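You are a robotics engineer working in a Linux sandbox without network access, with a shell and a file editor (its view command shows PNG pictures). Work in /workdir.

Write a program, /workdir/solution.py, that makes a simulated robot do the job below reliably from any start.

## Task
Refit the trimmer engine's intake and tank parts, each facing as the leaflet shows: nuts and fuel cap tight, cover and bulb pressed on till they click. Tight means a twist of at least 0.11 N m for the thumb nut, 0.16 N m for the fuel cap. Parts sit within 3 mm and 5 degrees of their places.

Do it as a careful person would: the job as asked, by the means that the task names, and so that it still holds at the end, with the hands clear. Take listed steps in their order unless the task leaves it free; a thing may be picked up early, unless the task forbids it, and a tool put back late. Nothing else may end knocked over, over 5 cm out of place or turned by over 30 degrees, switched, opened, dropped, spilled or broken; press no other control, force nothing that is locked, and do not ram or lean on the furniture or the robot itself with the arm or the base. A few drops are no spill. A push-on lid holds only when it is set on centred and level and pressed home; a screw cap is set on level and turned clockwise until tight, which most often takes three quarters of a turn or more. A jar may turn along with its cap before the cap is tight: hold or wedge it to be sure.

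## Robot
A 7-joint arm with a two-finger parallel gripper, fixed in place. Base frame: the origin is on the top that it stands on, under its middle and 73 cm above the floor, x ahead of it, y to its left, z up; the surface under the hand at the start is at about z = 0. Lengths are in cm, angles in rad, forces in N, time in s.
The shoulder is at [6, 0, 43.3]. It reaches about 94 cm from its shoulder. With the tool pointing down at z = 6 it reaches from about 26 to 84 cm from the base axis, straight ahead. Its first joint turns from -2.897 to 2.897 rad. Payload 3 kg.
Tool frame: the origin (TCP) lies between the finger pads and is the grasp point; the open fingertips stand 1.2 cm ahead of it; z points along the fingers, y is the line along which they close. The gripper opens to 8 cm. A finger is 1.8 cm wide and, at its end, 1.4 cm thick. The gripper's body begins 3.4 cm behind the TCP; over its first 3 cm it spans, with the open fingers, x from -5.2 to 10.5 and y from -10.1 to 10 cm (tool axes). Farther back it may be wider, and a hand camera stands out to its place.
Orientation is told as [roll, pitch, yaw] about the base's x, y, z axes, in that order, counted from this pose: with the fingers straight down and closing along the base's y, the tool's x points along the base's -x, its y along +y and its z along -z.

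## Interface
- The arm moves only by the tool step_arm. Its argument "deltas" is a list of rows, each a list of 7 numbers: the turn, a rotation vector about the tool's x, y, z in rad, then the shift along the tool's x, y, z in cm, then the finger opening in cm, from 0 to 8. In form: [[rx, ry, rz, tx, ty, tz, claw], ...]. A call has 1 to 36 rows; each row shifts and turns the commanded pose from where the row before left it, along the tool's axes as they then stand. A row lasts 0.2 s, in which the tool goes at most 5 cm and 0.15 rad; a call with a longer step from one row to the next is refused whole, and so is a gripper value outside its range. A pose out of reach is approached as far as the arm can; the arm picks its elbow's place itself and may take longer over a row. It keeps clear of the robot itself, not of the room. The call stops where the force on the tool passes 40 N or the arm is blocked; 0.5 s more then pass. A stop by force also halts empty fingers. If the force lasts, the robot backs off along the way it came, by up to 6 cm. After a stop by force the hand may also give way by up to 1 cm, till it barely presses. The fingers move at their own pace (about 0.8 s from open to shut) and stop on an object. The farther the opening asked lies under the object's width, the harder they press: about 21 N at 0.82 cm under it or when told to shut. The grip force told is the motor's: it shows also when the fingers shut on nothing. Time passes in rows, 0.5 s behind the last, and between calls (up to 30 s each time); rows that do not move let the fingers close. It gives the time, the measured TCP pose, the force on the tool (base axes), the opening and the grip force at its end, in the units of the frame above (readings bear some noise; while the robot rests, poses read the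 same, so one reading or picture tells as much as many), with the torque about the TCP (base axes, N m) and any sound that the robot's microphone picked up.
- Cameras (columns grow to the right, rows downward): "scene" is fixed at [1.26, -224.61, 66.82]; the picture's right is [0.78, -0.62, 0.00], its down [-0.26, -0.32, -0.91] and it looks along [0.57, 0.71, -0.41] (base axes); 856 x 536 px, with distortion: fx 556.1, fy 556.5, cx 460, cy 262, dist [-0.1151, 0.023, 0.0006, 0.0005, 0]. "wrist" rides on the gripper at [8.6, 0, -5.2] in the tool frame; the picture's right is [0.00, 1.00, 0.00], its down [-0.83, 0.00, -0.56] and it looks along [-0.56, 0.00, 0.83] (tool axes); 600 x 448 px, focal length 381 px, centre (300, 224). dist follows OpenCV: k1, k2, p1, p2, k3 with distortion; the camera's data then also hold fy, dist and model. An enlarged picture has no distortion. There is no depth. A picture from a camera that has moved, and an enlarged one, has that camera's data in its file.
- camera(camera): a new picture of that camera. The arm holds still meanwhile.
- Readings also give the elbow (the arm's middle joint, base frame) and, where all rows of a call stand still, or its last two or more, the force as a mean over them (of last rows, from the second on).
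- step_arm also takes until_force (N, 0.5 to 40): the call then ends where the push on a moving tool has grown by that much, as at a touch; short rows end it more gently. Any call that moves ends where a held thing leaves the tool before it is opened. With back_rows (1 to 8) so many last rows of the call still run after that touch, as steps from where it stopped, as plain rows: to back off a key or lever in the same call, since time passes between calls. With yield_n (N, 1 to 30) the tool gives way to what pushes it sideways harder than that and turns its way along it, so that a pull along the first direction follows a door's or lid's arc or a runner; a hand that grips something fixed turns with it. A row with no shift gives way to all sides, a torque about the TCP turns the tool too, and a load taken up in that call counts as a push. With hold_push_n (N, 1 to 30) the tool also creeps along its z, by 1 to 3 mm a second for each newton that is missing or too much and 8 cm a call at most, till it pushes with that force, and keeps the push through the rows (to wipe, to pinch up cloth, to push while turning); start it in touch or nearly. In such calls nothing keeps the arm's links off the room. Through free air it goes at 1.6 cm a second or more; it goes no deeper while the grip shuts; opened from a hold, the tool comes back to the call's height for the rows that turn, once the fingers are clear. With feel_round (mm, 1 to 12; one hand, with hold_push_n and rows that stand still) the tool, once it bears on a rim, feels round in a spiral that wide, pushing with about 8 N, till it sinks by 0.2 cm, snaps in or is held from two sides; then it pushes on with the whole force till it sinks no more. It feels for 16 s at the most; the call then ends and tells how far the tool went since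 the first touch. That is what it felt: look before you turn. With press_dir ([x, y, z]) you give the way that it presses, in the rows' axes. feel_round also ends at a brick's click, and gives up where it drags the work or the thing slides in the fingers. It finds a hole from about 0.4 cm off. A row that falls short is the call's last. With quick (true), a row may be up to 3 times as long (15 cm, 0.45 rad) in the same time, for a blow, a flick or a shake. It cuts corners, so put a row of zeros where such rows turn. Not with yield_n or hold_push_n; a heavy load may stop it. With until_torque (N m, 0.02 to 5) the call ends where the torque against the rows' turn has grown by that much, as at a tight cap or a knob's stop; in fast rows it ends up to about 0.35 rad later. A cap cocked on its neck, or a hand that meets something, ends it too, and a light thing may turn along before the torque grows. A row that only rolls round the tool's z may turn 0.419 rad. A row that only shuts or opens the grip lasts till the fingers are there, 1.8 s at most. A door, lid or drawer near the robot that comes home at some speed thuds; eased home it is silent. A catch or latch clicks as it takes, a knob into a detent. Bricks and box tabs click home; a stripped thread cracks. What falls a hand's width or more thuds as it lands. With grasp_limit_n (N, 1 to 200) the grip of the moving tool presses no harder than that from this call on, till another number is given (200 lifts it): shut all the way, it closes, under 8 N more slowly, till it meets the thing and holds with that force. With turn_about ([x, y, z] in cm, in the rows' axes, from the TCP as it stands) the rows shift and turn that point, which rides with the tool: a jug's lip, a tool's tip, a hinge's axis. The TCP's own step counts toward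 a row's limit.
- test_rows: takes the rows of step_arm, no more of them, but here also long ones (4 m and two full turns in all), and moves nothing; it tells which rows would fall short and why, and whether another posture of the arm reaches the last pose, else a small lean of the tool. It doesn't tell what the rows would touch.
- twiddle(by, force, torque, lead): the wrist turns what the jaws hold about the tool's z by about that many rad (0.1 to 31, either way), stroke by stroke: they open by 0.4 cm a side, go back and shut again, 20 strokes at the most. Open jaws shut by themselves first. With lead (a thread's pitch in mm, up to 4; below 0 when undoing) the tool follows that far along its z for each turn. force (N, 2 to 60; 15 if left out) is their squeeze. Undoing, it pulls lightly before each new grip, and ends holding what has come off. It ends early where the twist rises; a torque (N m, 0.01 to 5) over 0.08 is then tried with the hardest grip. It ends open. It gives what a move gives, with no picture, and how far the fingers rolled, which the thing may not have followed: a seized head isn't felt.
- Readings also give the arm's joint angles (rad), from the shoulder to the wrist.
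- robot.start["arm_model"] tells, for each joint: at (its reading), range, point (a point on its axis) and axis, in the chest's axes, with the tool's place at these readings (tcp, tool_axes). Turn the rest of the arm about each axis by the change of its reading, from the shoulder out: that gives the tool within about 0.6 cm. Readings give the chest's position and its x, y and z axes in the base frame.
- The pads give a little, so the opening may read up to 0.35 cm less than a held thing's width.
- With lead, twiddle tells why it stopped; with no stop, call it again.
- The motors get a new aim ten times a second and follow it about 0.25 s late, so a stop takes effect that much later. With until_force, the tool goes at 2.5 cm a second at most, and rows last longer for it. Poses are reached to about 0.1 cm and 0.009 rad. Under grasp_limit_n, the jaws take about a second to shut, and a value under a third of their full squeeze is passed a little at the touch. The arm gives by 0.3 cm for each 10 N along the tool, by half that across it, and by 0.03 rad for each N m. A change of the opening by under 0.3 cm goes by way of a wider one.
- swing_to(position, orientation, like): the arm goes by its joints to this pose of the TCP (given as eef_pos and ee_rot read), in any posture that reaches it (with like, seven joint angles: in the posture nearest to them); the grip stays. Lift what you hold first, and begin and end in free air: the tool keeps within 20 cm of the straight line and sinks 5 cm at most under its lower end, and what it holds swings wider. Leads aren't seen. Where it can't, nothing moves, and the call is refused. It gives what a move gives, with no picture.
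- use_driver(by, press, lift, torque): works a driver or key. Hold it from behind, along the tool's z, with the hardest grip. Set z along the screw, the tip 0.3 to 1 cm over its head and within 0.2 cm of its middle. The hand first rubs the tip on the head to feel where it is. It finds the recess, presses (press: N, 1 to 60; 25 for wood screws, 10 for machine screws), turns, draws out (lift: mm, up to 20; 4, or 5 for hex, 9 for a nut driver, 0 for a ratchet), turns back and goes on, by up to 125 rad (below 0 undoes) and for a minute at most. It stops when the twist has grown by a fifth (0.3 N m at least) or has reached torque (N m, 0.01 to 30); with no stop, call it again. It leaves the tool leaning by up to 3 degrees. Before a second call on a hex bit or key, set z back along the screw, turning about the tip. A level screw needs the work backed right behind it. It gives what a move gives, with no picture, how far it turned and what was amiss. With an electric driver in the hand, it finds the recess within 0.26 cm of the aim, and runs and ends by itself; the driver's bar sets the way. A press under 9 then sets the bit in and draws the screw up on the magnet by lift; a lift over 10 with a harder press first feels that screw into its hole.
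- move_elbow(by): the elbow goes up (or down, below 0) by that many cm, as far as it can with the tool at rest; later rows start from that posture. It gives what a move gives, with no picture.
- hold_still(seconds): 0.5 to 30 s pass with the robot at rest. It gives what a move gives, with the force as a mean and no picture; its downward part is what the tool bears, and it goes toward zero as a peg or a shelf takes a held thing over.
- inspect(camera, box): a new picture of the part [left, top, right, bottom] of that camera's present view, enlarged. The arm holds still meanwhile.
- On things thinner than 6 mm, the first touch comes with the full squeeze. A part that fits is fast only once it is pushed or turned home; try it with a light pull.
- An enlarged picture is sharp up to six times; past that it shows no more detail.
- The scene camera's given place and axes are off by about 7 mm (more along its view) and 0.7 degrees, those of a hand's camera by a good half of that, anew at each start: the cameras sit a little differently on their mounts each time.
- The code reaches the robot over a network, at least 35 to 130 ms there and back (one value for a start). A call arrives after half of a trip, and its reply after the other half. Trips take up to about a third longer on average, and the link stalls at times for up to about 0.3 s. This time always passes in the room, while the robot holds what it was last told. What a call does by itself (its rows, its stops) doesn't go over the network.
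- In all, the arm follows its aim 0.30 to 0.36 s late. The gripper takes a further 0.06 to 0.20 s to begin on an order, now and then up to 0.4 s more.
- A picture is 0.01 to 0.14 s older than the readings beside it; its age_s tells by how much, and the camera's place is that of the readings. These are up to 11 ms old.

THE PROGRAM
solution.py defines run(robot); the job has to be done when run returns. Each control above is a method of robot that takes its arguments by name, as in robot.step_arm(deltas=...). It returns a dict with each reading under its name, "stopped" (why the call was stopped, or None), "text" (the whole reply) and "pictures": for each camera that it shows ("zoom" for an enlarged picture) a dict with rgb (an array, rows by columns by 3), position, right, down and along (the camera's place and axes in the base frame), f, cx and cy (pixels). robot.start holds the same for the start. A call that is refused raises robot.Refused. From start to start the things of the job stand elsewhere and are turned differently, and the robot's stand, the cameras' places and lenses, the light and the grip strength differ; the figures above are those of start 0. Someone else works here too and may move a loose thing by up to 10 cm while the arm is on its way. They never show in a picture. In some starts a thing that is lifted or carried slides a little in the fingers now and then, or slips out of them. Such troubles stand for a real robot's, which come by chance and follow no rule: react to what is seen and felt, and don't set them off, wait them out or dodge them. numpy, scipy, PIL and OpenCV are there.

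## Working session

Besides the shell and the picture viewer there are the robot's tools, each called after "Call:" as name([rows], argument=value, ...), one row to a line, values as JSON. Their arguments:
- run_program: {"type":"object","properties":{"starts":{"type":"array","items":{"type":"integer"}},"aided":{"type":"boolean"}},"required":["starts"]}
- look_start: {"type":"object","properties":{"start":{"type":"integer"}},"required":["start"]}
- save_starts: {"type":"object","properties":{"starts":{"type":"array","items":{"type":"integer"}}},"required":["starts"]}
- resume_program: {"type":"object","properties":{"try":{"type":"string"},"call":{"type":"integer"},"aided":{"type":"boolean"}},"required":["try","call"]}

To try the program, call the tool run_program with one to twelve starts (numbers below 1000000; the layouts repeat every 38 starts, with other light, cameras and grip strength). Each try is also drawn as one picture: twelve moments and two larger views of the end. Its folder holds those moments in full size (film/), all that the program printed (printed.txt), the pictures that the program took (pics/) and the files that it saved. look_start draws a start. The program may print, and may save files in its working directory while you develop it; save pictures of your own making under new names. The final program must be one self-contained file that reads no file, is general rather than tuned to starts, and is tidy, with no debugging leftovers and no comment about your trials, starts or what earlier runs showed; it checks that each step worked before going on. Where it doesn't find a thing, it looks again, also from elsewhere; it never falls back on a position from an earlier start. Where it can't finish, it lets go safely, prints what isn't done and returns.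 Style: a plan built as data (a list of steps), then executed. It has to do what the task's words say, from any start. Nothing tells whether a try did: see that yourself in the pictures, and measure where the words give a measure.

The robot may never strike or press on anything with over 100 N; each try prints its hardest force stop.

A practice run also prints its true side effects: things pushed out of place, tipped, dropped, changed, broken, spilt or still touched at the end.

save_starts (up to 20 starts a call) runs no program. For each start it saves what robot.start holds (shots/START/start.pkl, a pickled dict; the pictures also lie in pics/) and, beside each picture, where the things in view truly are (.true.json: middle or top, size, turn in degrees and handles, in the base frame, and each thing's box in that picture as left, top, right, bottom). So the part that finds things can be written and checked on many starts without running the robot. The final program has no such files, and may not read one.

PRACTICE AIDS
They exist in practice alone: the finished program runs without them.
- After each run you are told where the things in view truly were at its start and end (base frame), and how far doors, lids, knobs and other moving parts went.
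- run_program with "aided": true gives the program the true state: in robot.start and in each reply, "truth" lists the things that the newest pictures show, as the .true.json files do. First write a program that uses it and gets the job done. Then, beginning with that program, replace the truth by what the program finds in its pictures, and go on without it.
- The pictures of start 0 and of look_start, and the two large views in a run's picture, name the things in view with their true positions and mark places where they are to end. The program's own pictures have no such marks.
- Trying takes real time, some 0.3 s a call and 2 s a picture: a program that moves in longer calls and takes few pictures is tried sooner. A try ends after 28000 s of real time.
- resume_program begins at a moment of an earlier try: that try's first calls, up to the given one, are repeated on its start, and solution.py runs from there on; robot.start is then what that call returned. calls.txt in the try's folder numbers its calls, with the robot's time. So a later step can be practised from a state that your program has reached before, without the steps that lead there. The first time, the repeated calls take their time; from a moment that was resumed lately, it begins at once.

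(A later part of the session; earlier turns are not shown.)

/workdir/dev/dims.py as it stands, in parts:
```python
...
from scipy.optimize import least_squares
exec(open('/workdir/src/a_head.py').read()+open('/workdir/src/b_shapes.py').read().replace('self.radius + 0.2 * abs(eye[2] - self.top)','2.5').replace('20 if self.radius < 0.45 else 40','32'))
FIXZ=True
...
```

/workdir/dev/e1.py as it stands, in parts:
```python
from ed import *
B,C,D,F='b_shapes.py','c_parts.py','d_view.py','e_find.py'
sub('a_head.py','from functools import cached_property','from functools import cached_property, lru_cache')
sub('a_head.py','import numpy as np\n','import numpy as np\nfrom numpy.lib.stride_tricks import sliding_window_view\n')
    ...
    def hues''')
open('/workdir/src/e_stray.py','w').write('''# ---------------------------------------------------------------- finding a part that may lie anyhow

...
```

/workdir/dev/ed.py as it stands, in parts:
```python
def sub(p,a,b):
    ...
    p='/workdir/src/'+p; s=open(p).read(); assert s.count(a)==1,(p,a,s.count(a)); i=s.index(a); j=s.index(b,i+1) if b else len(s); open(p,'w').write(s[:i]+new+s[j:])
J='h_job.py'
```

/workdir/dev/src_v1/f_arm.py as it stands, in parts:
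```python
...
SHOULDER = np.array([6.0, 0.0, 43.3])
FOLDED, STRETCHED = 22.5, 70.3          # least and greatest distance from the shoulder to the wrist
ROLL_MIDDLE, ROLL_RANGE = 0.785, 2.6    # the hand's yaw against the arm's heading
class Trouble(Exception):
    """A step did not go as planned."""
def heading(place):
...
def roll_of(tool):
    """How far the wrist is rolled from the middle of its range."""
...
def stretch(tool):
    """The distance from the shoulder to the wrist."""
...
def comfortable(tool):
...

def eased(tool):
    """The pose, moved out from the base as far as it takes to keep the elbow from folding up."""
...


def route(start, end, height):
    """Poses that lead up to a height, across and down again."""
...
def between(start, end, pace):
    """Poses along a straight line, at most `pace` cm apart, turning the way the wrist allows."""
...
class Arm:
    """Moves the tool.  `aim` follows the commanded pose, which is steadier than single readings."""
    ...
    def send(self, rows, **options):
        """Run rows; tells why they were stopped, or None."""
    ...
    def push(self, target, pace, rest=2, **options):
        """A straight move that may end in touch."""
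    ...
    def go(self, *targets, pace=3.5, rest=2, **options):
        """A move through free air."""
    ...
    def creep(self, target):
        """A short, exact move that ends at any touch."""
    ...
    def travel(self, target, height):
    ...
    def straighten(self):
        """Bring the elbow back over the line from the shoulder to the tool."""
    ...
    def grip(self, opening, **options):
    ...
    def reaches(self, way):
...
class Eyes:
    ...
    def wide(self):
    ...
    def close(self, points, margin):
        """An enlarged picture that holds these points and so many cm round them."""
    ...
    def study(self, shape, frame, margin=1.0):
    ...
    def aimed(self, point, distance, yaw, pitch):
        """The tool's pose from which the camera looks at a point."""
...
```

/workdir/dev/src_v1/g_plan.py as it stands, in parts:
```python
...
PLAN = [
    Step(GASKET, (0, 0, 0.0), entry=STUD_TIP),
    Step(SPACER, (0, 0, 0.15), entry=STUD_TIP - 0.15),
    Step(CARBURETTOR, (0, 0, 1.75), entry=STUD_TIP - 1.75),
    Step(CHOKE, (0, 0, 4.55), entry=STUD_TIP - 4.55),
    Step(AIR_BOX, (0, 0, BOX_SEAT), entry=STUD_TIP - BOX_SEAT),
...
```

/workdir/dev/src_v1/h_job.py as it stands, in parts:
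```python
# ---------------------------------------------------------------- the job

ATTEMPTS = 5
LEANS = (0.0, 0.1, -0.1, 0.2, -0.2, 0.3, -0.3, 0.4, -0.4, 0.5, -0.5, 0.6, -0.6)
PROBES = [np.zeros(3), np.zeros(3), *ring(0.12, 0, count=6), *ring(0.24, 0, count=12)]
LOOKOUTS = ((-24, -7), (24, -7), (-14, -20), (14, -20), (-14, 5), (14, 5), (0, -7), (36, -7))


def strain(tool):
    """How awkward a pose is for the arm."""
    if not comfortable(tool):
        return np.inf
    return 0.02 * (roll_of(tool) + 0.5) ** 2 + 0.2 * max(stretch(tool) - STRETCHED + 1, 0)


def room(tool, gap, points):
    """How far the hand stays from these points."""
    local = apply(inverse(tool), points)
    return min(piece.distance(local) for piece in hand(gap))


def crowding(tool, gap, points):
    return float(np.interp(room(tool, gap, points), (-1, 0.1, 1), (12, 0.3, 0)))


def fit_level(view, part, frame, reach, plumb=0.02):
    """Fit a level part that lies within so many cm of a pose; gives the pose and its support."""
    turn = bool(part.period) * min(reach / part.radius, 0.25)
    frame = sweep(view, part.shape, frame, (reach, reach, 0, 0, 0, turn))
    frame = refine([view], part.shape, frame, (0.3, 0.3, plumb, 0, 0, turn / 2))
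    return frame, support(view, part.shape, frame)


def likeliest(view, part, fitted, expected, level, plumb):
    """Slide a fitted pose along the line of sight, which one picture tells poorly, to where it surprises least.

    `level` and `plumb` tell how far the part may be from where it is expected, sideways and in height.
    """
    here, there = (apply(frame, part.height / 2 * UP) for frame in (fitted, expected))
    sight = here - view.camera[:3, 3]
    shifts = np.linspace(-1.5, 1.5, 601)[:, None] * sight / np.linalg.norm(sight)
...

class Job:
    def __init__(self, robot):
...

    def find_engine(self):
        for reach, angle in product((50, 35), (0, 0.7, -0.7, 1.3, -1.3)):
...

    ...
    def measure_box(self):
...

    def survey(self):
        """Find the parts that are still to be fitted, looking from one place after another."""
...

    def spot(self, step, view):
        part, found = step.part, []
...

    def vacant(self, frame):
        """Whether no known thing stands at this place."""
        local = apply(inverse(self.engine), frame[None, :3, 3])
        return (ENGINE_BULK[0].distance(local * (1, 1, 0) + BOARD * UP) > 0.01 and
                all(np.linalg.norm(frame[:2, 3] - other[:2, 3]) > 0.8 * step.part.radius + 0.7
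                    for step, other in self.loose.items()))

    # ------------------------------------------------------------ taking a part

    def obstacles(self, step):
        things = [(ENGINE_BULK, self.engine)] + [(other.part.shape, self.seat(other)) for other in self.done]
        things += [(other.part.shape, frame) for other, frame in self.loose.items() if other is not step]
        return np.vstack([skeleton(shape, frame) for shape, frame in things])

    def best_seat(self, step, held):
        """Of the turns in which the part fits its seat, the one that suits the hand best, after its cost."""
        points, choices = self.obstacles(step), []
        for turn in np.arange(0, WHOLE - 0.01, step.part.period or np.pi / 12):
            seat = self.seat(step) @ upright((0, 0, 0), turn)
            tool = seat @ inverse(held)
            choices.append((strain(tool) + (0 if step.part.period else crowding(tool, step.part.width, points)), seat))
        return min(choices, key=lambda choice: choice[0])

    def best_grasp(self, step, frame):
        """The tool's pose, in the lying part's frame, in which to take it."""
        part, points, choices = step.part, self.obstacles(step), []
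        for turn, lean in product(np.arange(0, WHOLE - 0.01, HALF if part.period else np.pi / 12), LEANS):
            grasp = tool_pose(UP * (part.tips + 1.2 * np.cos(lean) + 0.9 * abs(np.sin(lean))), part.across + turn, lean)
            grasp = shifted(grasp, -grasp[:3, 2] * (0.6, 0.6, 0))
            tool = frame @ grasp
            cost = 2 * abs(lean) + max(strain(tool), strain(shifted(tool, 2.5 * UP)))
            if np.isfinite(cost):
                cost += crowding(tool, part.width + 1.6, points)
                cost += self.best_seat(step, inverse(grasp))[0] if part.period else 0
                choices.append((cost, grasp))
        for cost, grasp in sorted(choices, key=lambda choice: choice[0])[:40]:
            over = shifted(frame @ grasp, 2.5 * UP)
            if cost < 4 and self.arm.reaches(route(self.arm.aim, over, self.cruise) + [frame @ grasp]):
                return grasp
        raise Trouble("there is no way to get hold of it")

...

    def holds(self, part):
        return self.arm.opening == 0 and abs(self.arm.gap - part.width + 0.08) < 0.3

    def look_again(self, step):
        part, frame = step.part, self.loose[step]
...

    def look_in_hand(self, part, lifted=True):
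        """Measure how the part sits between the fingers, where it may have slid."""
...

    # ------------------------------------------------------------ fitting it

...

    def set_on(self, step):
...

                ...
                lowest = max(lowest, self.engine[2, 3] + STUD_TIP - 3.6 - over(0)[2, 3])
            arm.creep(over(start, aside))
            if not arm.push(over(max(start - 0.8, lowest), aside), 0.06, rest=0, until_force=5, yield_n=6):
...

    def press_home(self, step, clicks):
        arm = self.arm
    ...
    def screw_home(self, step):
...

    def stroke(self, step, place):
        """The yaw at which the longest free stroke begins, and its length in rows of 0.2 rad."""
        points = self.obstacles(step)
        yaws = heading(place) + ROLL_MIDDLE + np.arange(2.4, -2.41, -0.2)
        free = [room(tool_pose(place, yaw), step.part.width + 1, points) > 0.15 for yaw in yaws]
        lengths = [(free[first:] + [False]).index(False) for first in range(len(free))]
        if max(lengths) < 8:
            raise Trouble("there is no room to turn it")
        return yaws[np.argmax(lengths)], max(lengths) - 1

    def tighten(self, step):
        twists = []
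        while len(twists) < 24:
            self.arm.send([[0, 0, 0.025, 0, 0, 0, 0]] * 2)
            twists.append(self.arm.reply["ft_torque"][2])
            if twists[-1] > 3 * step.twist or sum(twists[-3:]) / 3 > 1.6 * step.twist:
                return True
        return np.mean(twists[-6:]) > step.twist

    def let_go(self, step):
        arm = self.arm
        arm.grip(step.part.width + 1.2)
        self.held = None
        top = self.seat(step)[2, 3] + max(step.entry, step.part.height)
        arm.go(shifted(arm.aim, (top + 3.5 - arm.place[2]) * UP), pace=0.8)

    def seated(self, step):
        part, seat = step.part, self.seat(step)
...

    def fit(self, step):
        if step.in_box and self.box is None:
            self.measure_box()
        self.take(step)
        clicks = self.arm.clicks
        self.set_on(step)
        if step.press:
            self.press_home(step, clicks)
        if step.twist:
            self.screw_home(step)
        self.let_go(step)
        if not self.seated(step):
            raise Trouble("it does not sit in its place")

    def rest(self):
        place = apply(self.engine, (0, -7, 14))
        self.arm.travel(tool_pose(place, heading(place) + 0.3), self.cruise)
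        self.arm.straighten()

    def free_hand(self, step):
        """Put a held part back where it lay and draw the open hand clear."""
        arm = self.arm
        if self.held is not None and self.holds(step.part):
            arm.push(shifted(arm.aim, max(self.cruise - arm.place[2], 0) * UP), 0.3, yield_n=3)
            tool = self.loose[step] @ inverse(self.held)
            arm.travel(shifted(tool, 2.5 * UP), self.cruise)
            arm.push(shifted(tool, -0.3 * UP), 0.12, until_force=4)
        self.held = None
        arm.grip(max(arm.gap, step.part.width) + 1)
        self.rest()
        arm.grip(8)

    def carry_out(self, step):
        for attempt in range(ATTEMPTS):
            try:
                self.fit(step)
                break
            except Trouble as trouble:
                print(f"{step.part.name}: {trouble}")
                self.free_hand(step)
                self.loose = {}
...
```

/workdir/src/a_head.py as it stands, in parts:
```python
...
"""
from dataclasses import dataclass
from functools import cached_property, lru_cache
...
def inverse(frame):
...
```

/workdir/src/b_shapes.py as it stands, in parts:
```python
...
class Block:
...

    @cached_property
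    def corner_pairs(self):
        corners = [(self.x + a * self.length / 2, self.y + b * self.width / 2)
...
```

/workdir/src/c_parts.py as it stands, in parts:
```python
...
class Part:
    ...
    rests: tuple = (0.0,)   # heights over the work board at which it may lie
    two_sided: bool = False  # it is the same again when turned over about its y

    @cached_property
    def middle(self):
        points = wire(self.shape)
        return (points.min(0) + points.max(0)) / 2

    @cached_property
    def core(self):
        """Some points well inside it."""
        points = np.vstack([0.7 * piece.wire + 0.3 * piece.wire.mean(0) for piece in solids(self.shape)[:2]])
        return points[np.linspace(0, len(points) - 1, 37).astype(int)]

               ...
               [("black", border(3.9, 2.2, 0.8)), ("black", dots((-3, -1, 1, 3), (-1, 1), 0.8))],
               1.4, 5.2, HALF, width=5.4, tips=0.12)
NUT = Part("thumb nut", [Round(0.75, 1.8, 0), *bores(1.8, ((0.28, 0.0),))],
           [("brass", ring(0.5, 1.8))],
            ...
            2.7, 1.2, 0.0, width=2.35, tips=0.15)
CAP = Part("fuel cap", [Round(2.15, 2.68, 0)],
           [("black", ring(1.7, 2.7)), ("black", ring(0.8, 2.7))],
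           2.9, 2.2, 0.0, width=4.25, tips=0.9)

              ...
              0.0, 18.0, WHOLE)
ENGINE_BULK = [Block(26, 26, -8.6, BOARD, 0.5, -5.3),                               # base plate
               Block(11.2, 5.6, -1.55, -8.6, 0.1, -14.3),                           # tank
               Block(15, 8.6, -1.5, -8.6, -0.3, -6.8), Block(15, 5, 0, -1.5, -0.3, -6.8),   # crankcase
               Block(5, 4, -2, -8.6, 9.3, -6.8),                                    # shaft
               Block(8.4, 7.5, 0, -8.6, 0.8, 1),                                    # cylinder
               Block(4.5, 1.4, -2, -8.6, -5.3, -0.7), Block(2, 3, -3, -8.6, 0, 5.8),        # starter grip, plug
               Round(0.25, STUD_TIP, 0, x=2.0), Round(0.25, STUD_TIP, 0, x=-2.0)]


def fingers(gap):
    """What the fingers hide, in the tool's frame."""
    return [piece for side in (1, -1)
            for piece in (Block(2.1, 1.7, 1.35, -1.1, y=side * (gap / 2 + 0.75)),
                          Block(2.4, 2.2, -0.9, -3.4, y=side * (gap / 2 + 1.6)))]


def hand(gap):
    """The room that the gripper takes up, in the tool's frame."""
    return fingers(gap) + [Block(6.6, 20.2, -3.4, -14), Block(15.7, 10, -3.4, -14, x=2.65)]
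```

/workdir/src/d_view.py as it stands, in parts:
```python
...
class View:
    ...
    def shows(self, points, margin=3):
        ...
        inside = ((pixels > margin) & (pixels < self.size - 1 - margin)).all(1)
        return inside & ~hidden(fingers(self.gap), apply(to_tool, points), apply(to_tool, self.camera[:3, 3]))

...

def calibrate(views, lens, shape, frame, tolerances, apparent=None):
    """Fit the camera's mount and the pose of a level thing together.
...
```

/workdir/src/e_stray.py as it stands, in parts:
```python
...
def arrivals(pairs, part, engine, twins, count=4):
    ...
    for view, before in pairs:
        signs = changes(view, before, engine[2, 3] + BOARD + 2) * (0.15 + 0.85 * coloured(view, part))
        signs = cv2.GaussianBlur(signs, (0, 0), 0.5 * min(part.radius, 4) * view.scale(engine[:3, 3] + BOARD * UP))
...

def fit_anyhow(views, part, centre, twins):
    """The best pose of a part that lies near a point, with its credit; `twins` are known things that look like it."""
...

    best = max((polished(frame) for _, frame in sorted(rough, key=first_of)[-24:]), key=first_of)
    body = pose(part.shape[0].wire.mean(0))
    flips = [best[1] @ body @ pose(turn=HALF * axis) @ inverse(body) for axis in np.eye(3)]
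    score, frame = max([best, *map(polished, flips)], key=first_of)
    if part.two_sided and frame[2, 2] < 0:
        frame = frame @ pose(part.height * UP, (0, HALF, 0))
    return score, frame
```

View /workdir/pics/m.png

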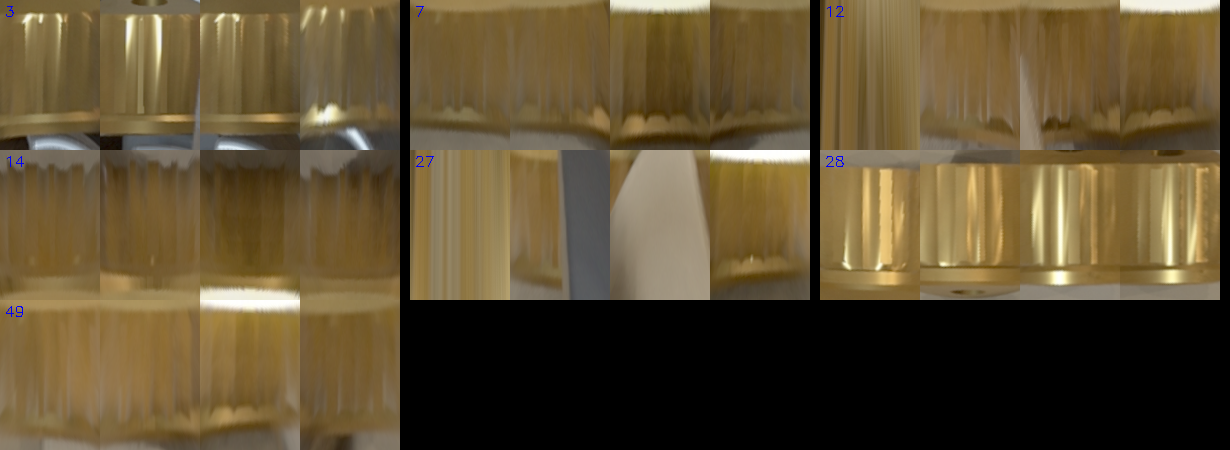

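```bash
cd /workdir/dev && cat > e2.py <<'E'
from ed import *
B,C,D,F,S='b_shapes.py','c_parts.py','d_view.py','e_find.py','e_stray.py'
sub(C,'[Round(0.75, 1.8, 0), *bores(1.8, ((0.28, 0.0),))]','[Round(0.75, 1.8, 0.3), Round(0.8, 0.25, 0.03), Round(0.74, 0), *bores(1.8, ((0.28, 0),))]')
sub(C,'[Round(2.15, 2.68, 0)]','[Round(2.15, 2.68, 0), Round(1.75, 0)]')
between(C,'    two_sided: bool','    @cached_property\n    def core','''    two_sided: bool = False     # it is the same again when turned over about its y
    rim: tuple = ()             # solids that it takes up beyond those that are drawn

    @cached_property
    def bulk(self):
        return [*solids(self.shape), *self.rim]

    @cached_property
    def middle(self):
        return (wire(self.bulk).min(0) + wire(self.bulk).max(0)) / 2

''')
sub(C,'width=5.4, tips=0.12)','width=5.4, tips=0.12, rim=(Block(8.2, 4.78, 1.38, 0.8),))')
sub(C,'width=4.25, tips=0.9)','width=4.25, tips=0.9, rim=(Round(1.5, 2.9, 2.68),))')
between(C,'ENGINE_BULK = [',None,'''ENGINE_BULK = [Block(26, 26, -8.6, BOARD, 0.5, -5.3),                                       # base plate
               Block(11.2, 5.6, -1.55, -8.6, 0.1, -14.3),                                   # tank
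               Round(1.6, 0.22, -1.55, *NECK), Round(1.19, -0.98, -1.55, *PRIMER),
               Block(15, 8.6, -1.5, -8.6, -0.3, -6.8), Block(15, 5, 0, -1.5, -0.3, -6.8),   # crankcase
               Block(5, 4, -2, -8.6, 9.3, -6.8),                                            # shaft
               Block(8.4, 7.5, 0, -8.6, 0.8, 1),                                            # cylinder
               Block(4.5, 1.4, -2, -8.6, -5.3, -0.7), Block(2, 3, -3, -8.6, 0, 5.8),        # starter grip, plug
               Round(0.25, STUD_TIP, 0, x=2.0), Round(0.25, STUD_TIP, 0, x=-2.0)]
WORK_BOARD = Block(76, 34, BOARD, BOARD - BOARD_TOP, y=-6.7)
BENCH_TOP = Block(120, 70, BOARD - BOARD_TOP, BOARD - 10)

# The two ribs that a thin part rests on, in that part's frame.
STAND = [Block(0.7, 2.5, 0, -RIBS, x) for x in (-1.25, 1.25)]


@lru_cache
def fingers(gap):
    """In the tool's frame."""
    return [piece for side in (1, -1)
            for piece in (Block(1.8, 1.45, 1.2, -1.0, y=side * (gap / 2 + 0.725)),
                          Block(2.1, 2.0, -1.0, -3.4, y=side * (gap / 2 + 1.6)))]


PALM = [Block(6.6, 20.2, -3.3, -14), Block(15.7, 10, -3.3, -14, x=2.65), Round(6.0, -14, -28)]


def hand(gap):
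    return fingers(round(gap, 1)) + PALM


''')
sub(D,'''        return inside & ~hidden(fingers(self.gap), apply(to_tool, points), apply(to_tool, self.camera[:3, 3]))''',
'''        return inside & ~hidden(fingers(self.gap), apply(to_tool, points), apply(to_tool, self.camera[:3, 3]), 0.13)''')
sub(S,'''def fit_anyhow(''','''def evidence(views, part, frame):
    """Edges borne out less edges missing; unlike their share, this does not favour a part's plainer side."""
    return sum((Trace(view, part.shape, frame, 0.05).weights - 0.45).sum() for view in views)


def fit_anyhow(''')
between(S,'    best = max((polished(frame)','    if part.two_sided and','''    best = max((polished(frame) for _, frame in sorted(rough, key=first_of)[-24:]), key=first_of)
    middles = pose(part.middle), pose(part.shape[0].wire.mean(0))
    flips = [polished(best[1] @ at @ pose(turn=HALF * axis) @ inverse(at)) for at in middles for axis in np.eye(3)]
    score, frame = max((fit for fit in [best, *flips] if fit[0] >= 0.8 * best[0]),
                       key=lambda fit: evidence(views, part, fit[1]))
''')
sub(S,'signs = changes(view, before, engine[2, 3] + BOARD + 2) * (0.15 + 0.85 * coloured(view, part))','signs = (0.03 + changes(view, before, engine[2, 3] + BOARD + 2)) * (0.15 + coloured(view, part))')
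sub('a_head.py','from dataclasses import dataclass','from dataclasses import dataclass, replace')
sub('f_arm.py','''def eased(''','''def strain(tool):
    """How awkward a pose is for the arm."""
    angle = heading(tool[:3, 3])
    if not comfortable(tool) or tool[:2, 2] @ (np.cos(angle), np.sin(angle)) > 0.72:
        return np.inf
    return 0.02 * (roll_of(tool) + 0.5) ** 2 + 0.2 * max(stretch(tool) - STRETCHED + 1, 0)


def eased(''')
open('/workdir/src/g_grasp.py','w').write('''# ---------------------------------------------------------------- ways to hold a part

PLAYS = (0.4, 0.8, 1.6)     # by how much the fingers may be opened beyond a part
LEANS = np.arange(-22, 31) * 0.05
UPWARD = np.array([tool_pose((0, 0, 0), 0, lean)[2, :3] for lean in LEANS])     # in the tool's axes, at each lean
UNDERSIDE = (wire(hand(4)) @ UPWARD.T).min(0)                                   # of the hand, at each lean


@dataclass(frozen=True, eq=False)
class Grasp:
    tool: np.ndarray    # in the part's frame
    width: float
    play: float = PLAYS[-1]


class Room:
    """Things to keep clear of, each a shape with its pose."""

    def __init__(self, things):
        self.things = things
        self.wire = np.vstack([wire(*thing) for thing in things])

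    def distances(self, points):
        return np.minimum.reduce([distances(*thing, points) for thing in self.things])

    def left(self, shape, frame):
        """How far a shape stays from all of them."""
        return min(self.distances(wire(shape, frame)).min(), distances(shape, frame, self.wire).min())

    def crowding(self, tool, gap):
        """A cost for bringing the hand down to a pose, where its tips may just touch what is under them."""
        if self.left(hand(gap), backed(tool, 0.15)) < 0.1:
            return np.inf
        least = min(self.left(hand(gap), backed(tool, by)) for by in (1, 3))
        return 0.3 * max(1 - least, 0) if least > 0.1 else np.inf


def backed(tool, by):
    """The pose so many cm up, in the plane in which the open fingers pass a part."""
    way = UP - tool[2, 1] * tool[:3, 1]
    return shifted(tool, by * way / np.linalg.norm(way))


def fitting_grasps(part):
    """The grasps in which a part can be fitted, each after its cost."""
    turns = np.arange(0, WHOLE - 0.01, HALF if part.period else np.pi / 12)
    leans = np.arange(-3, 4) / 10 if part.period else np.arange(-5, 6) / 10
    for turn, lean, tips in product(turns, leans, {part.tips, max(part.tips, 0.0)}):
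        if lean == 0 or tips == part.tips:
            tool = tool_pose(UP * (tips + 1.2 * np.cos(lean) + 0.9 * abs(np.sin(lean))), part.across + turn, lean)
            yield 2 * abs(lean) + tips - part.tips, Grasp(shifted(tool, -tool[:3, 2] * (0.6, 0.6, 0)), part.width)


def closing_lines(part, frame):
    """Lines along which the fingers may close on a lying part, each after whether it is square to its sides."""
    if part.period:
        lines = np.vstack([np.eye(3), -np.eye(3)])
    else:
        lines = apply(upright((0, 0, 0), np.arctan2(frame[2, 1], frame[2, 0])), ring(1, 0, count=24))
    square = [line for line in lines @ frame[:3, :3].T if abs(line[2]) < 0.65]
    skew = [line for line in ring(1, 0, count=24) if all(line @ other < 0.995 for other in square)]
    return [(True, line) for line in square] + [(False, line) for line in skew]


def any_grasps(part, frame):
    """Grasps that are good enough to move a part, after their cost with that of the best way to set it down."""
    points = wire(part.bulk, frame)
    for square, line in closing_lines(part, frame):
        level = tool_pose(apply(frame, part.middle), np.arctan2(-line[0], line[1]), 0, np.arcsin(line[2]))
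        for lean in np.arange(-1.0, 1.01, 0.1 if square else 0.2):
            tool = level @ pose(turn=(0, lean, 0))
            local = apply(inverse(tool), points)
            for share in np.arange(-0.75, 0.76, 0.25 if square else 0.375):
                aside = share * np.abs(local[:, 0]).max()
                _, across, along = local[np.abs(local[:, 0] - aside) < 0.65].T
                width = np.ptp(across)
                touch = max(along[across < across.min() + 0.06].min(), along[across > across.max() - 0.06].min())
                for bite in (1.3, 0.8, 0.5, 0.3, 0.15) if width < 7.6 else ():
                    place = (aside, across.min() + width / 2, touch + bite - 1.2)
                    grasp = Grasp(inverse(frame) @ tool @ pose(place), width)
                    if part.period or width > part.width - 0.06 or not square:
                        cost = 0.5 * abs(lean) + 0.3 * abs(share) + 0.25 / bite + (0 if square else 1.5)
                        yield cost + settings(part, grasp)[0, 0], grasp


def settings(part, grasp):
    """Ways to set a held part down, the most upright first: rows of cost, lean and height of the tool."""
    upward = UPWARD @ grasp.tool[:3, :3].T
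    tilts = np.arccos(np.clip(np.abs(upward[:, 2]) if part.two_sided else upward[:, 2], -1, 1))
    feet = ((wire(part.bulk) - grasp.tool[:3, 3]) @ upward.T).min(0)
    costs = 2 * tilts + 0.5 * np.abs(LEANS) + 2 * np.maximum(feet - UNDERSIDE, 0)
    return np.c_[costs, LEANS, -np.minimum(feet, UNDERSIDE)][costs.argsort()]


''')
E
python3 e2.py && cd .. && python3 - <<'E'
s=open('src/h_job.py').read()
def cut(a,b): i=s.index(a); return s[i:s.index(b,i+1)]
level=cut('def fit_level(','class Job:').replace('''    """Fit a level part that lies within so many cm of a pose; gives the pose and its support."""
    turn = bool(part.period) * min(reach / part.radius, 0.25)
    frame = sweep(view, part.shape, frame, (reach, reach, 0, 0, 0, turn))
    frame = refine([view], part.shape, frame, (0.3, 0.3, plumb, 0, 0, turn / 2))
''','''    """Fit a part that may be so many cm to the side of a pose; gives the pose and its support."""
    turn = bool(part.period) * min(reach / part.radius, 0.25)
    frame = sweep(view, part.shape, frame, (reach, reach, 0, 0, 0, turn), pose(frame[:3, 3]))
    frame = refine([view], part.shape, frame, (0.3, 0.3, plumb, 0, 0, turn / 2), pose(frame[:3, 3]))
''')
d=open('src/d_view.py').read().replace('def calibrate(',level+'def calibrate('); open('src/d_view.py','w').write(d)
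open('src/h_bench.py','w').write('''# ---------------------------------------------------------------- what lies where

LOOKOUTS = ((-24, -7), (-14, -20), (-14, 5), (0, -7), (24, -7), (14, -20), (36, -7), (14, 5))  # in the engine's frame


class Bench:
    """Looks round and keeps what is known of the engine and the parts."""

    def __init__(self, arm, eyes):
        self.arm, self.eyes = arm, eyes
        self.engine = None
        self.box = None         # the engine's frame as the tightened air box gives it
        self.loose = {}         # step: pose in which its part was last seen or left
        self.done = []
        self.stands = []        # poses of the ribs that thin parts were found on
        self.earlier = None     # the first pictures from the lookouts

    @property
    def cruise(self):
        """A height of the tool at which a held part clears the finished engine."""
        return self.engine[2, 3] + 12.5

    def seat(self, step):
        return (self.box if step.in_box else self.engine) @ pose(step.seat)

    def others(self, step):
        """All known parts but this step's, with their poses."""
        places = {**self.loose, **{other: self.seat(other) for other in self.done}}
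        return [(other.part, frame) for other, frame in places.items() if other is not step]

    def twins(self, step):
        return [(part.bulk, frame) for part, frame in self.others(step) if part.marks[0][0] == step.part.marks[0][0]]

    def room(self, step, ground=(WORK_BOARD, BENCH_TOP)):
        return Room([([*ENGINE_BULK, *ground], self.engine), *((STAND, frame) for frame in self.stands),
                     *((part.bulk, frame) for part, frame in self.others(step))])

    def trespass(self, tool):
        """How far the hand reaches, low down, behind or beside the board, where other things stand."""
        x, y, z = (wire(PALM, inverse(self.engine) @ tool) - WORK_BOARD.middle).T
        beyond = np.maximum(np.abs(x) - WORK_BOARD.half[0], y - WORK_BOARD.half[1])
        return max((beyond - 0.7 * z).max(), 0.0)

    def move_to_see(self, point, stances, height):
        """Take the first stance in reach (distance, yaw against the arm's heading, lean); tells if there was one."""
        for distance, turn, lean in stances:
            tool = self.eyes.aimed(point, distance, heading(point) + turn, lean)
            if comfortable(tool) and self.arm.reaches(route(self.arm.aim, tool, height)):
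                self.arm.travel(tool, height)
                return True
        return False

    def look_down(self, point, distance, height):
        """A wide picture of a spot on the bench, or None if the arm cannot get over it."""
        stances = [(distance, 0, lean) for lean in (0.5, 0.4, 0.3, 0.15, 0.0, 0.7)]
        return self.eyes.wide() if self.move_to_see(point, stances, height) else None

'''+cut('    def find_engine(','    def survey(')+'''    def survey(self, lost=None):
        """Find the parts that are still to be fitted.  What is lost, missing or moved is looked at from all round."""
        known, self.loose, views = self.loose, {}, []
        steps = [step for step in reversed(PLAN) if step not in self.done]
        try:
            for spot in LOOKOUTS:
                views.append(self.look_down(apply(self.engine, (*spot, BOARD)), 42, self.cruise))
                for step in steps:
                    if views[-1] and step not in self.loose:
                        self.spot(step, views[-1])
        finally:
            seen, self.loose = self.loose, {**known, **self.loose}
        if not self.earlier:
            self.earlier = views
            self.stands = [frame for frame in seen.values() if frame[2, 3] > self.engine[2, 3] + BOARD + RIBS / 2]
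        for step in steps:
            moved = step in known and np.linalg.norm(self.loose[step][:3, 3] - known[step][:3, 3]) > 0.6
            if step is lost or moved or step not in seen:
                self.hunt(step, [pair for pair in zip(views, self.earlier) if all(pair)])

'''+cut('    def spot(','    def vacant(')+'''    def vacant(self, frame):
        """Whether no known thing stands at this place."""
        foot = np.array([[*frame[:2, 3], self.engine[2, 3] + BOARD]])
        return (distances(ENGINE_BULK, self.engine, foot)[0] > 0.01 and
                all(np.linalg.norm(frame[:2, 3] - other[:2, 3]) > step.part.width / 2 + 0.5
                    for step, other in self.loose.items()))

    def hunt(self, step, pairs):
        """Look for a part where it was last seen, then wherever something like it has turned up."""
        places = [apply(self.loose[step], step.part.middle)] if step in self.loose else []
        best = 0.42
        for place in places + arrivals(pairs, step.part, self.engine, self.twins(step)):
            score, frame = self.examine(step, place)
            if score > best:
                best, self.loose[step] = score, frame
            if best > 0.62:
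                return

    def examine(self, step, place):
        """Look at a place from all round; gives the credit and the pose of the part, were it there."""
        views = []
        for turn, lean in ((0, 0.6), (-1.2, 0.15), (0.1, 0.15), (1.6, 0.15), (3.0, 0.15)):
            stances = [(34, turn, lean), (42, turn, lean), (34, turn, lean - 0.35), (42, turn, lean + 0.25)]
            if self.move_to_see(place, stances, self.cruise):
                views.append(self.eyes.close(place[None], step.part.radius + 2.5))
        return fit_anyhow(views, step.part, place, self.twins(step)) if len(views) > 1 else (0.0, None)

    def arrived(self, step):
        """Whether a part already lies on its seat, so that at the most it has to be fastened."""
        error = inverse(self.seat(step)) @ self.loose[step]
        turn = wrap(yaw_of(error), step.part.period) if step.part.period else 0.0
        return np.hypot(*error[:2, 3]) < 0.22 and error[2, 3] < step.perch + 0.2 and max(tilt_of(error), abs(turn)) < 0.07

    def free_spots(self, step):
        """Places on the board at which a part may be set down, each after its cost."""
        spots = apply(self.engine, dots(np.arange(-32, 33, 1.5), np.arange(-17, 4, 1.5), BOARD))
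        costs = np.interp(self.room(step, ()).distances(spots + 0.5 * UP) - step.part.radius, (-2, 1, 4), (9, 1, 0))
        costs += 0.02 * np.abs(np.linalg.norm((spots - SHOULDER)[:, :2], axis=1) - 50)
        for _ in range(10):
            yield costs.min(), spots[costs.argmin()]
            costs[np.linalg.norm(spots - spots[costs.argmin()], axis=1) < 4] = np.inf


''')
screw=cut('    def press_home(','    def stroke(').replace('self.seat(step)','self.bench.seat(step)')
open('src/i_job.py','w').write('''# ---------------------------------------------------------------- the job

ATTEMPTS = 6
PROBES = [np.zeros(3), np.zeros(3), *ring(0.12, 0, count=6), *ring(0.24, 0, count=12)]


class Job:
    def __init__(self, robot):
        self.arm = Arm(robot)
        self.eyes = Eyes(robot, self.arm)
        self.bench = Bench(self.arm, self.eyes)
        self.holding = None     # the step whose part is in the hand
        self.held = None        # that part's pose in the tool's frame
        self.tried = []         # tool poses at which the present step's part was gone for

    # ------------------------------------------------------------ choosing

    def best_seat(self, step, held):
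        """Of the turns in which the part fits its seat, the one that suits the hand best, after its cost."""
        part, room, choices = step.part, self.bench.room(step), []
        for turn in np.arange(0, WHOLE - 0.01, part.period or np.pi / 12):
            seat = self.bench.seat(step) @ upright((0, 0, 0), turn)
            tool = seat @ inverse(held)
            choices.append((strain(tool) + (0 if part.period else min(room.crowding(tool, part.width), 9)), seat))
        return min(choices, key=first_of)

    def best_grasp(self, step, grasps):
        """The cheapest of some grasps that the hand has room and reach for, or None."""
        arm, bench, choices = self.arm, self.bench, []
        frame, room = bench.loose[step], bench.room(step)
        for cost, grasp in grasps:
            tool = frame @ grasp.tool
            if tool[2, 2] < -0.5:
                cost += sum(np.abs(tool - other).max() < 0.4 for other in self.tried) / 2
                choices.append((cost + strain(tool) + 0.1 * bench.trespass(tool), grasp))
        itself, least, best = Room([(step.part.bulk, frame)]), np.inf, None
        for cost, grasp in sorted(choices, key=first_of):
            tool, gap = frame @ grasp.tool, grasp.width + PLAYS[0]
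            if cost >= least:
                break
            if itself.left(hand(gap), tool) > 0.05 and np.isfinite(room.crowding(tool, gap) + strain(backed(tool, 2.5))):
                cost, play = min((cost + room.crowding(tool, grasp.width + play) + 0.4 / play - 0.25, play)
                                 for play in PLAYS)
                if cost < least and arm.reaches(route(arm.aim, backed(tool, 2.5), bench.cruise) + [tool]):
                    least, best = cost, replace(grasp, play=play)
        return best

    def best_setting(self, step):
        """The tool's pose in which to set the held part down on the board, as upright as can be."""
        arm, bench, part = self.arm, self.bench, step.part
        room, spots = bench.room(step), list(bench.free_spots(step))
        for _, lean, height in settings(part, Grasp(inverse(self.held), arm.gap)):
            choices = []
            for (cost, spot), yaw in product(spots, np.arange(0, WHOLE, np.pi / 8)):
                tool = tool_pose(spot + height * UP, yaw, lean)
                cost += strain(tool) + 0.2 * bench.trespass(tool)
                cost += 0.1 * abs(wrap(yaw_of(tool @ self.held) - yaw_of(bench.engine), part.period or 0.01))
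                choices.append((cost + room.crowding(tool, arm.gap + 1) if cost < 8 else np.inf, tool))
            for cost, tool in sorted(choices, key=first_of)[:12]:
                if cost < 8 and arm.reaches(route(arm.aim, tool, bench.cruise + 7)):
                    return tool
        raise Trouble("there is no place to set it down")

    # ------------------------------------------------------------ taking and moving a part

    def take(self, step, grasp):
        arm, bench = self.arm, self.bench
        frame = bench.loose[step]
        tool = frame @ grasp.tool
        self.tried.append(tool)
        clear = wire(step.part.bulk, frame)[:, 2].max() - wire(fingers(0), tool)[:, 2].min() + 0.5
        arm.opening = round(min(grasp.width + grasp.play, 8.0), 2)
        self.approach(backed(tool, clear + 3), bench.cruise)
        arm.creep(eased(backed(self.look_again(step) @ grasp.tool, clear)))
        tool = self.look_again(step) @ grasp.tool
        if bench.room(step).left(hand(arm.opening), tool) > 0.1:
            arm.creep(tool)
        else:
            arm.creep(backed(tool, 0.35))
            arm.push(backed(tool, -0.2), 0.03, until_force=2, yield_n=8)
        arm.grip(0)
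        self.holding, self.held = step, inverse(arm.tool) @ bench.loose[step]
        if arm.gap < min(grasp.width, step.part.height, step.part.width) - 0.35:
            raise Trouble("the fingers closed on nothing")

    def approach(self, tool, height):
        """Travel to a pose; where unknown things may stand, feel the way down."""
        if self.bench.trespass(tool):
            self.arm.travel(shifted(tool, max(height - tool[2, 3], 0) * UP), height)
            self.arm.go(eased(tool), pace=0.5, until_force=8)
        else:
            self.arm.travel(tool, height)

    def lift(self):
        """Draw the held part up, clear of what it lies on or in."""
        studs = wire(ENGINE_BULK[-2:], self.bench.engine)
        frame, rise = self.arm.aim @ self.held, 2.2
        if distances(self.holding.part.bulk, frame, studs).min() < 0.5:
            rise = max(studs[:, 2].max() - frame[2, 3] + 1.5, rise)
        self.arm.go(shifted(self.arm.aim, rise * UP), pace=0.5, until_force=12)

    def look_again(self, step):
        part, frame = step.part, self.bench.loose[step]
        view = self.eyes.study(part.shape, frame, 1.3)
        fitted, fit = fit_level(view, part, frame, 0.8, 0.1)
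        if fit < 0.42:
            raise Trouble("it is not where it was last seen")
        self.bench.loose[step] = likeliest(view, part, fitted, frame, 0.06, 0.03)
        return self.bench.loose[step]

'''+cut('    def holds(','    def look_again(')+cut('    def look_in_hand(','    # ------------------------------------------------------------ fitting')+'''    def set_down(self):
        arm, step = self.arm, self.holding
        tool = self.best_setting(step)
        self.approach(shifted(tool, 3 * UP), self.bench.cruise + 7)
        arm.push(shifted(tool, -0.3 * UP), 0.1, until_force=3)
        self.bench.loose[step] = arm.tool @ self.held
        self.release(1.2)
        arm.push(arm.aim @ pose((0, 0, -6)), 0.4, until_force=10)
        arm.go(shifted(arm.aim, 5 * UP), pace=1)

    def release(self, play):
        self.arm.grip(self.arm.gap + play)
        self.holding = self.held = None

    def rearrange(self, step):
        """Move a part that cannot be fitted as it lies to a free place, turning it towards upright.

        If the hand cannot get at it at all, move a neighbour.
        """
        bench = self.bench
        gaps = {other: distances(other.part.bulk, frame, wire(step.part.bulk, bench.loose[step])).min()
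                for other, frame in bench.loose.items() if other is not step}
        for other in [step, *(other for other in sorted(gaps, key=gaps.get) if gaps[other] < 3)]:
            grasp = self.best_grasp(other, any_grasps(other.part, bench.loose[other]))
            if grasp:
                self.take(other, grasp)
                self.lift()
                self.set_down()
                self.rest()
                return bench.survey(lost=other)
        raise Trouble("there is no way to get hold of it")

    def take_for_fitting(self, step):
        part = step.part
        grasps = [(cost + (self.best_seat(step, inverse(grasp.tool))[0] if part.period else 0), grasp)
                  for cost, grasp in fitting_grasps(part)]
        for _ in range(4):
            grasp = self.best_grasp(step, grasps)
            if grasp:
                self.take(step, grasp)
                self.held[1, 3] = 0
                return self.look_in_hand(part, lifted=False)
            self.rearrange(step)
        raise Trouble("it does not come to lie as it should")

    # ------------------------------------------------------------ fitting it

    def height(self, step):
        """Of the held part over its seat."""
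        return (self.arm.tool @ self.held)[2, 3] - self.bench.seat(step)[2, 3]

    def set_on(self, step):
        """Carry the part over and lower it lightly, trying a little aside wherever it catches."""
        arm, seat = self.arm, self.best_seat(step, self.held)[1]
        stud_tips = apply(self.bench.engine, dots((-2.2, 2.2), (0,), STUD_TIP))

        def over(height, aside=0.0):
            return seat @ pose(height * UP + aside) @ inverse(self.held)

        arm.travel(over(step.entry + 2.0), self.bench.cruise)
        start, clicks = step.entry + 0.3, arm.clicks
        for aside in PROBES:
            self.look_in_hand(step.part)
            lowest = -0.2 if step.press else step.perch - 0.3
            if np.isclose(step.entry + step.seat[2], STUD_TIP):     # the palm has to stay over the studs
                lowest = max(lowest, (3.6 + apply(inverse(over(0)), stud_tips)[:, 2].min()) / over(0)[2, 2])
'''+cut('            arm.creep(over(start, aside))','    def press_home(')+screw+'''    def stroke(self, step, place):
        """The yaw at which the longest free stroke begins, and its length in rows of 0.2 rad."""
        room = self.bench.room(step)
        yaws = heading(place) + ROLL_MIDDLE + np.arange(2.4, -2.41, -0.2)
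        free = [room.left(hand(step.part.width + 1), tool_pose(place, yaw)) > 0.3 for yaw in yaws]
        lengths = [(free[first:] + [False]).index(False) for first in range(len(free))]
        if max(lengths) < 8:
            raise Trouble("there is no room to turn it")
        return yaws[np.argmax(lengths)], max(lengths) - 1

    def tighten(self, step):
        """Turn on until the twist is ample.  A weak grip slips before that; then the twist that it reached counts."""
        twists = [0.0] * 3
        for _ in range(24):
            self.arm.send([[0, 0, 0.025, 0, 0, 0, 0]] * 2)
            twists.append(self.arm.reply["ft_torque"][2])
            if twists[-1] > 3 * step.twist or np.mean(twists[-3:]) > 1.6 * step.twist:
                return True
        return sliding_window_view(twists, 4).mean(1).max() > 1.2 * step.twist

    def let_go(self, step):
        self.release(1.25)
        top = self.bench.seat(step)[2, 3] + max(step.entry, step.part.height)
        self.arm.go(shifted(self.arm.aim, (top + 3.5 - self.arm.place[2]) * UP), pace=0.8)

'''+cut('    def seated(','    def fit(').replace('self.seat(step)','self.bench.seat(step)')+'''    def fit(self, step):
        arm, bench = self.arm, self.bench
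        if step.in_box and bench.box is None:
            bench.measure_box()
        if step not in bench.loose:
            raise Trouble("it is not to be seen")
        clicks = arm.clicks
        if not bench.arrived(step):
            self.take_for_fitting(step)
            self.lift()
            self.set_on(step)
            bench.loose[step] = bench.seat(step)
        elif step.press:
            self.take_for_fitting(step)
        elif step.twist:
            self.hover(bench.seat(step)[:3, 3] + 6 * UP)
        else:
            return
        if step.press:
            self.press_home(step, clicks)
        if step.twist:
            self.screw_home(step)
        self.let_go(step)
        if not self.seated(step):
            raise Trouble("it does not sit in its place")

    # ------------------------------------------------------------ step by step

    def hover(self, place):
        self.arm.travel(tool_pose(place, heading(place) + 0.3), self.bench.cruise)

    def rest(self):
        self.hover(apply(self.bench.engine, (0, -7, 14)))
        self.arm.straighten()

    def free_hand(self):
        """Set a held part down on the board, unless it is fast on the engine, and draw the open hand clear."""
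        arm = self.arm
        if self.holding and arm.gap > 0.1 and not self.bench.arrived(self.holding):
            with suppress(Trouble):
                self.lift()
                self.set_down()
        if arm.opening == 0:
            self.release(1.0)
        arm.push(backed(arm.aim, 3), 0.3, yield_n=4)
        self.rest()
        arm.grip(8)

    def carry_out(self, step):
        self.tried = []
        for attempt in range(ATTEMPTS):
            try:
                if attempt:
                    self.free_hand()
                    self.bench.survey(lost=step)
                self.fit(step)
                self.rest()
            except Trouble as trouble:
                print(f"{step.part.name}: {trouble}")
            else:
                self.bench.done.append(step)
                del self.bench.loose[step]
                return
        self.free_hand()
        raise Trouble(f"the {step.part.name} could not be fitted")


def run(robot):
    job = Job(robot)
    try:
        job.bench.find_engine()
        job.bench.survey()
        for step in PLAN:
            job.carry_out(step)
        print("All parts are fitted.")
    except (Trouble, robot.Refused) as trouble:
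        left = [step.part.name for step in PLAN if step not in job.bench.done]
        print(f"Stopped: {trouble}. Not done: {', '.join(left)}.")
''')
import os; os.remove('src/h_job.py')
a=open('src/a_head.py').read().replace('from dataclasses','from contextlib import suppress\nfrom dataclasses'); open('src/a_head.py','w').write(a)
E
sed -i "s/^J='h_job.py'/J,H,G,A='i_job.py','h_bench.py','g_grasp.py','f_arm.py'/" dev/ed.py; ls src
```

```text
a_head.py
b_shapes.py
c_parts.py
d_view.py
e_find.py
e_stray.py
f_arm.py
g_grasp.py
g_plan.py
h_bench.py
i_job.py
```

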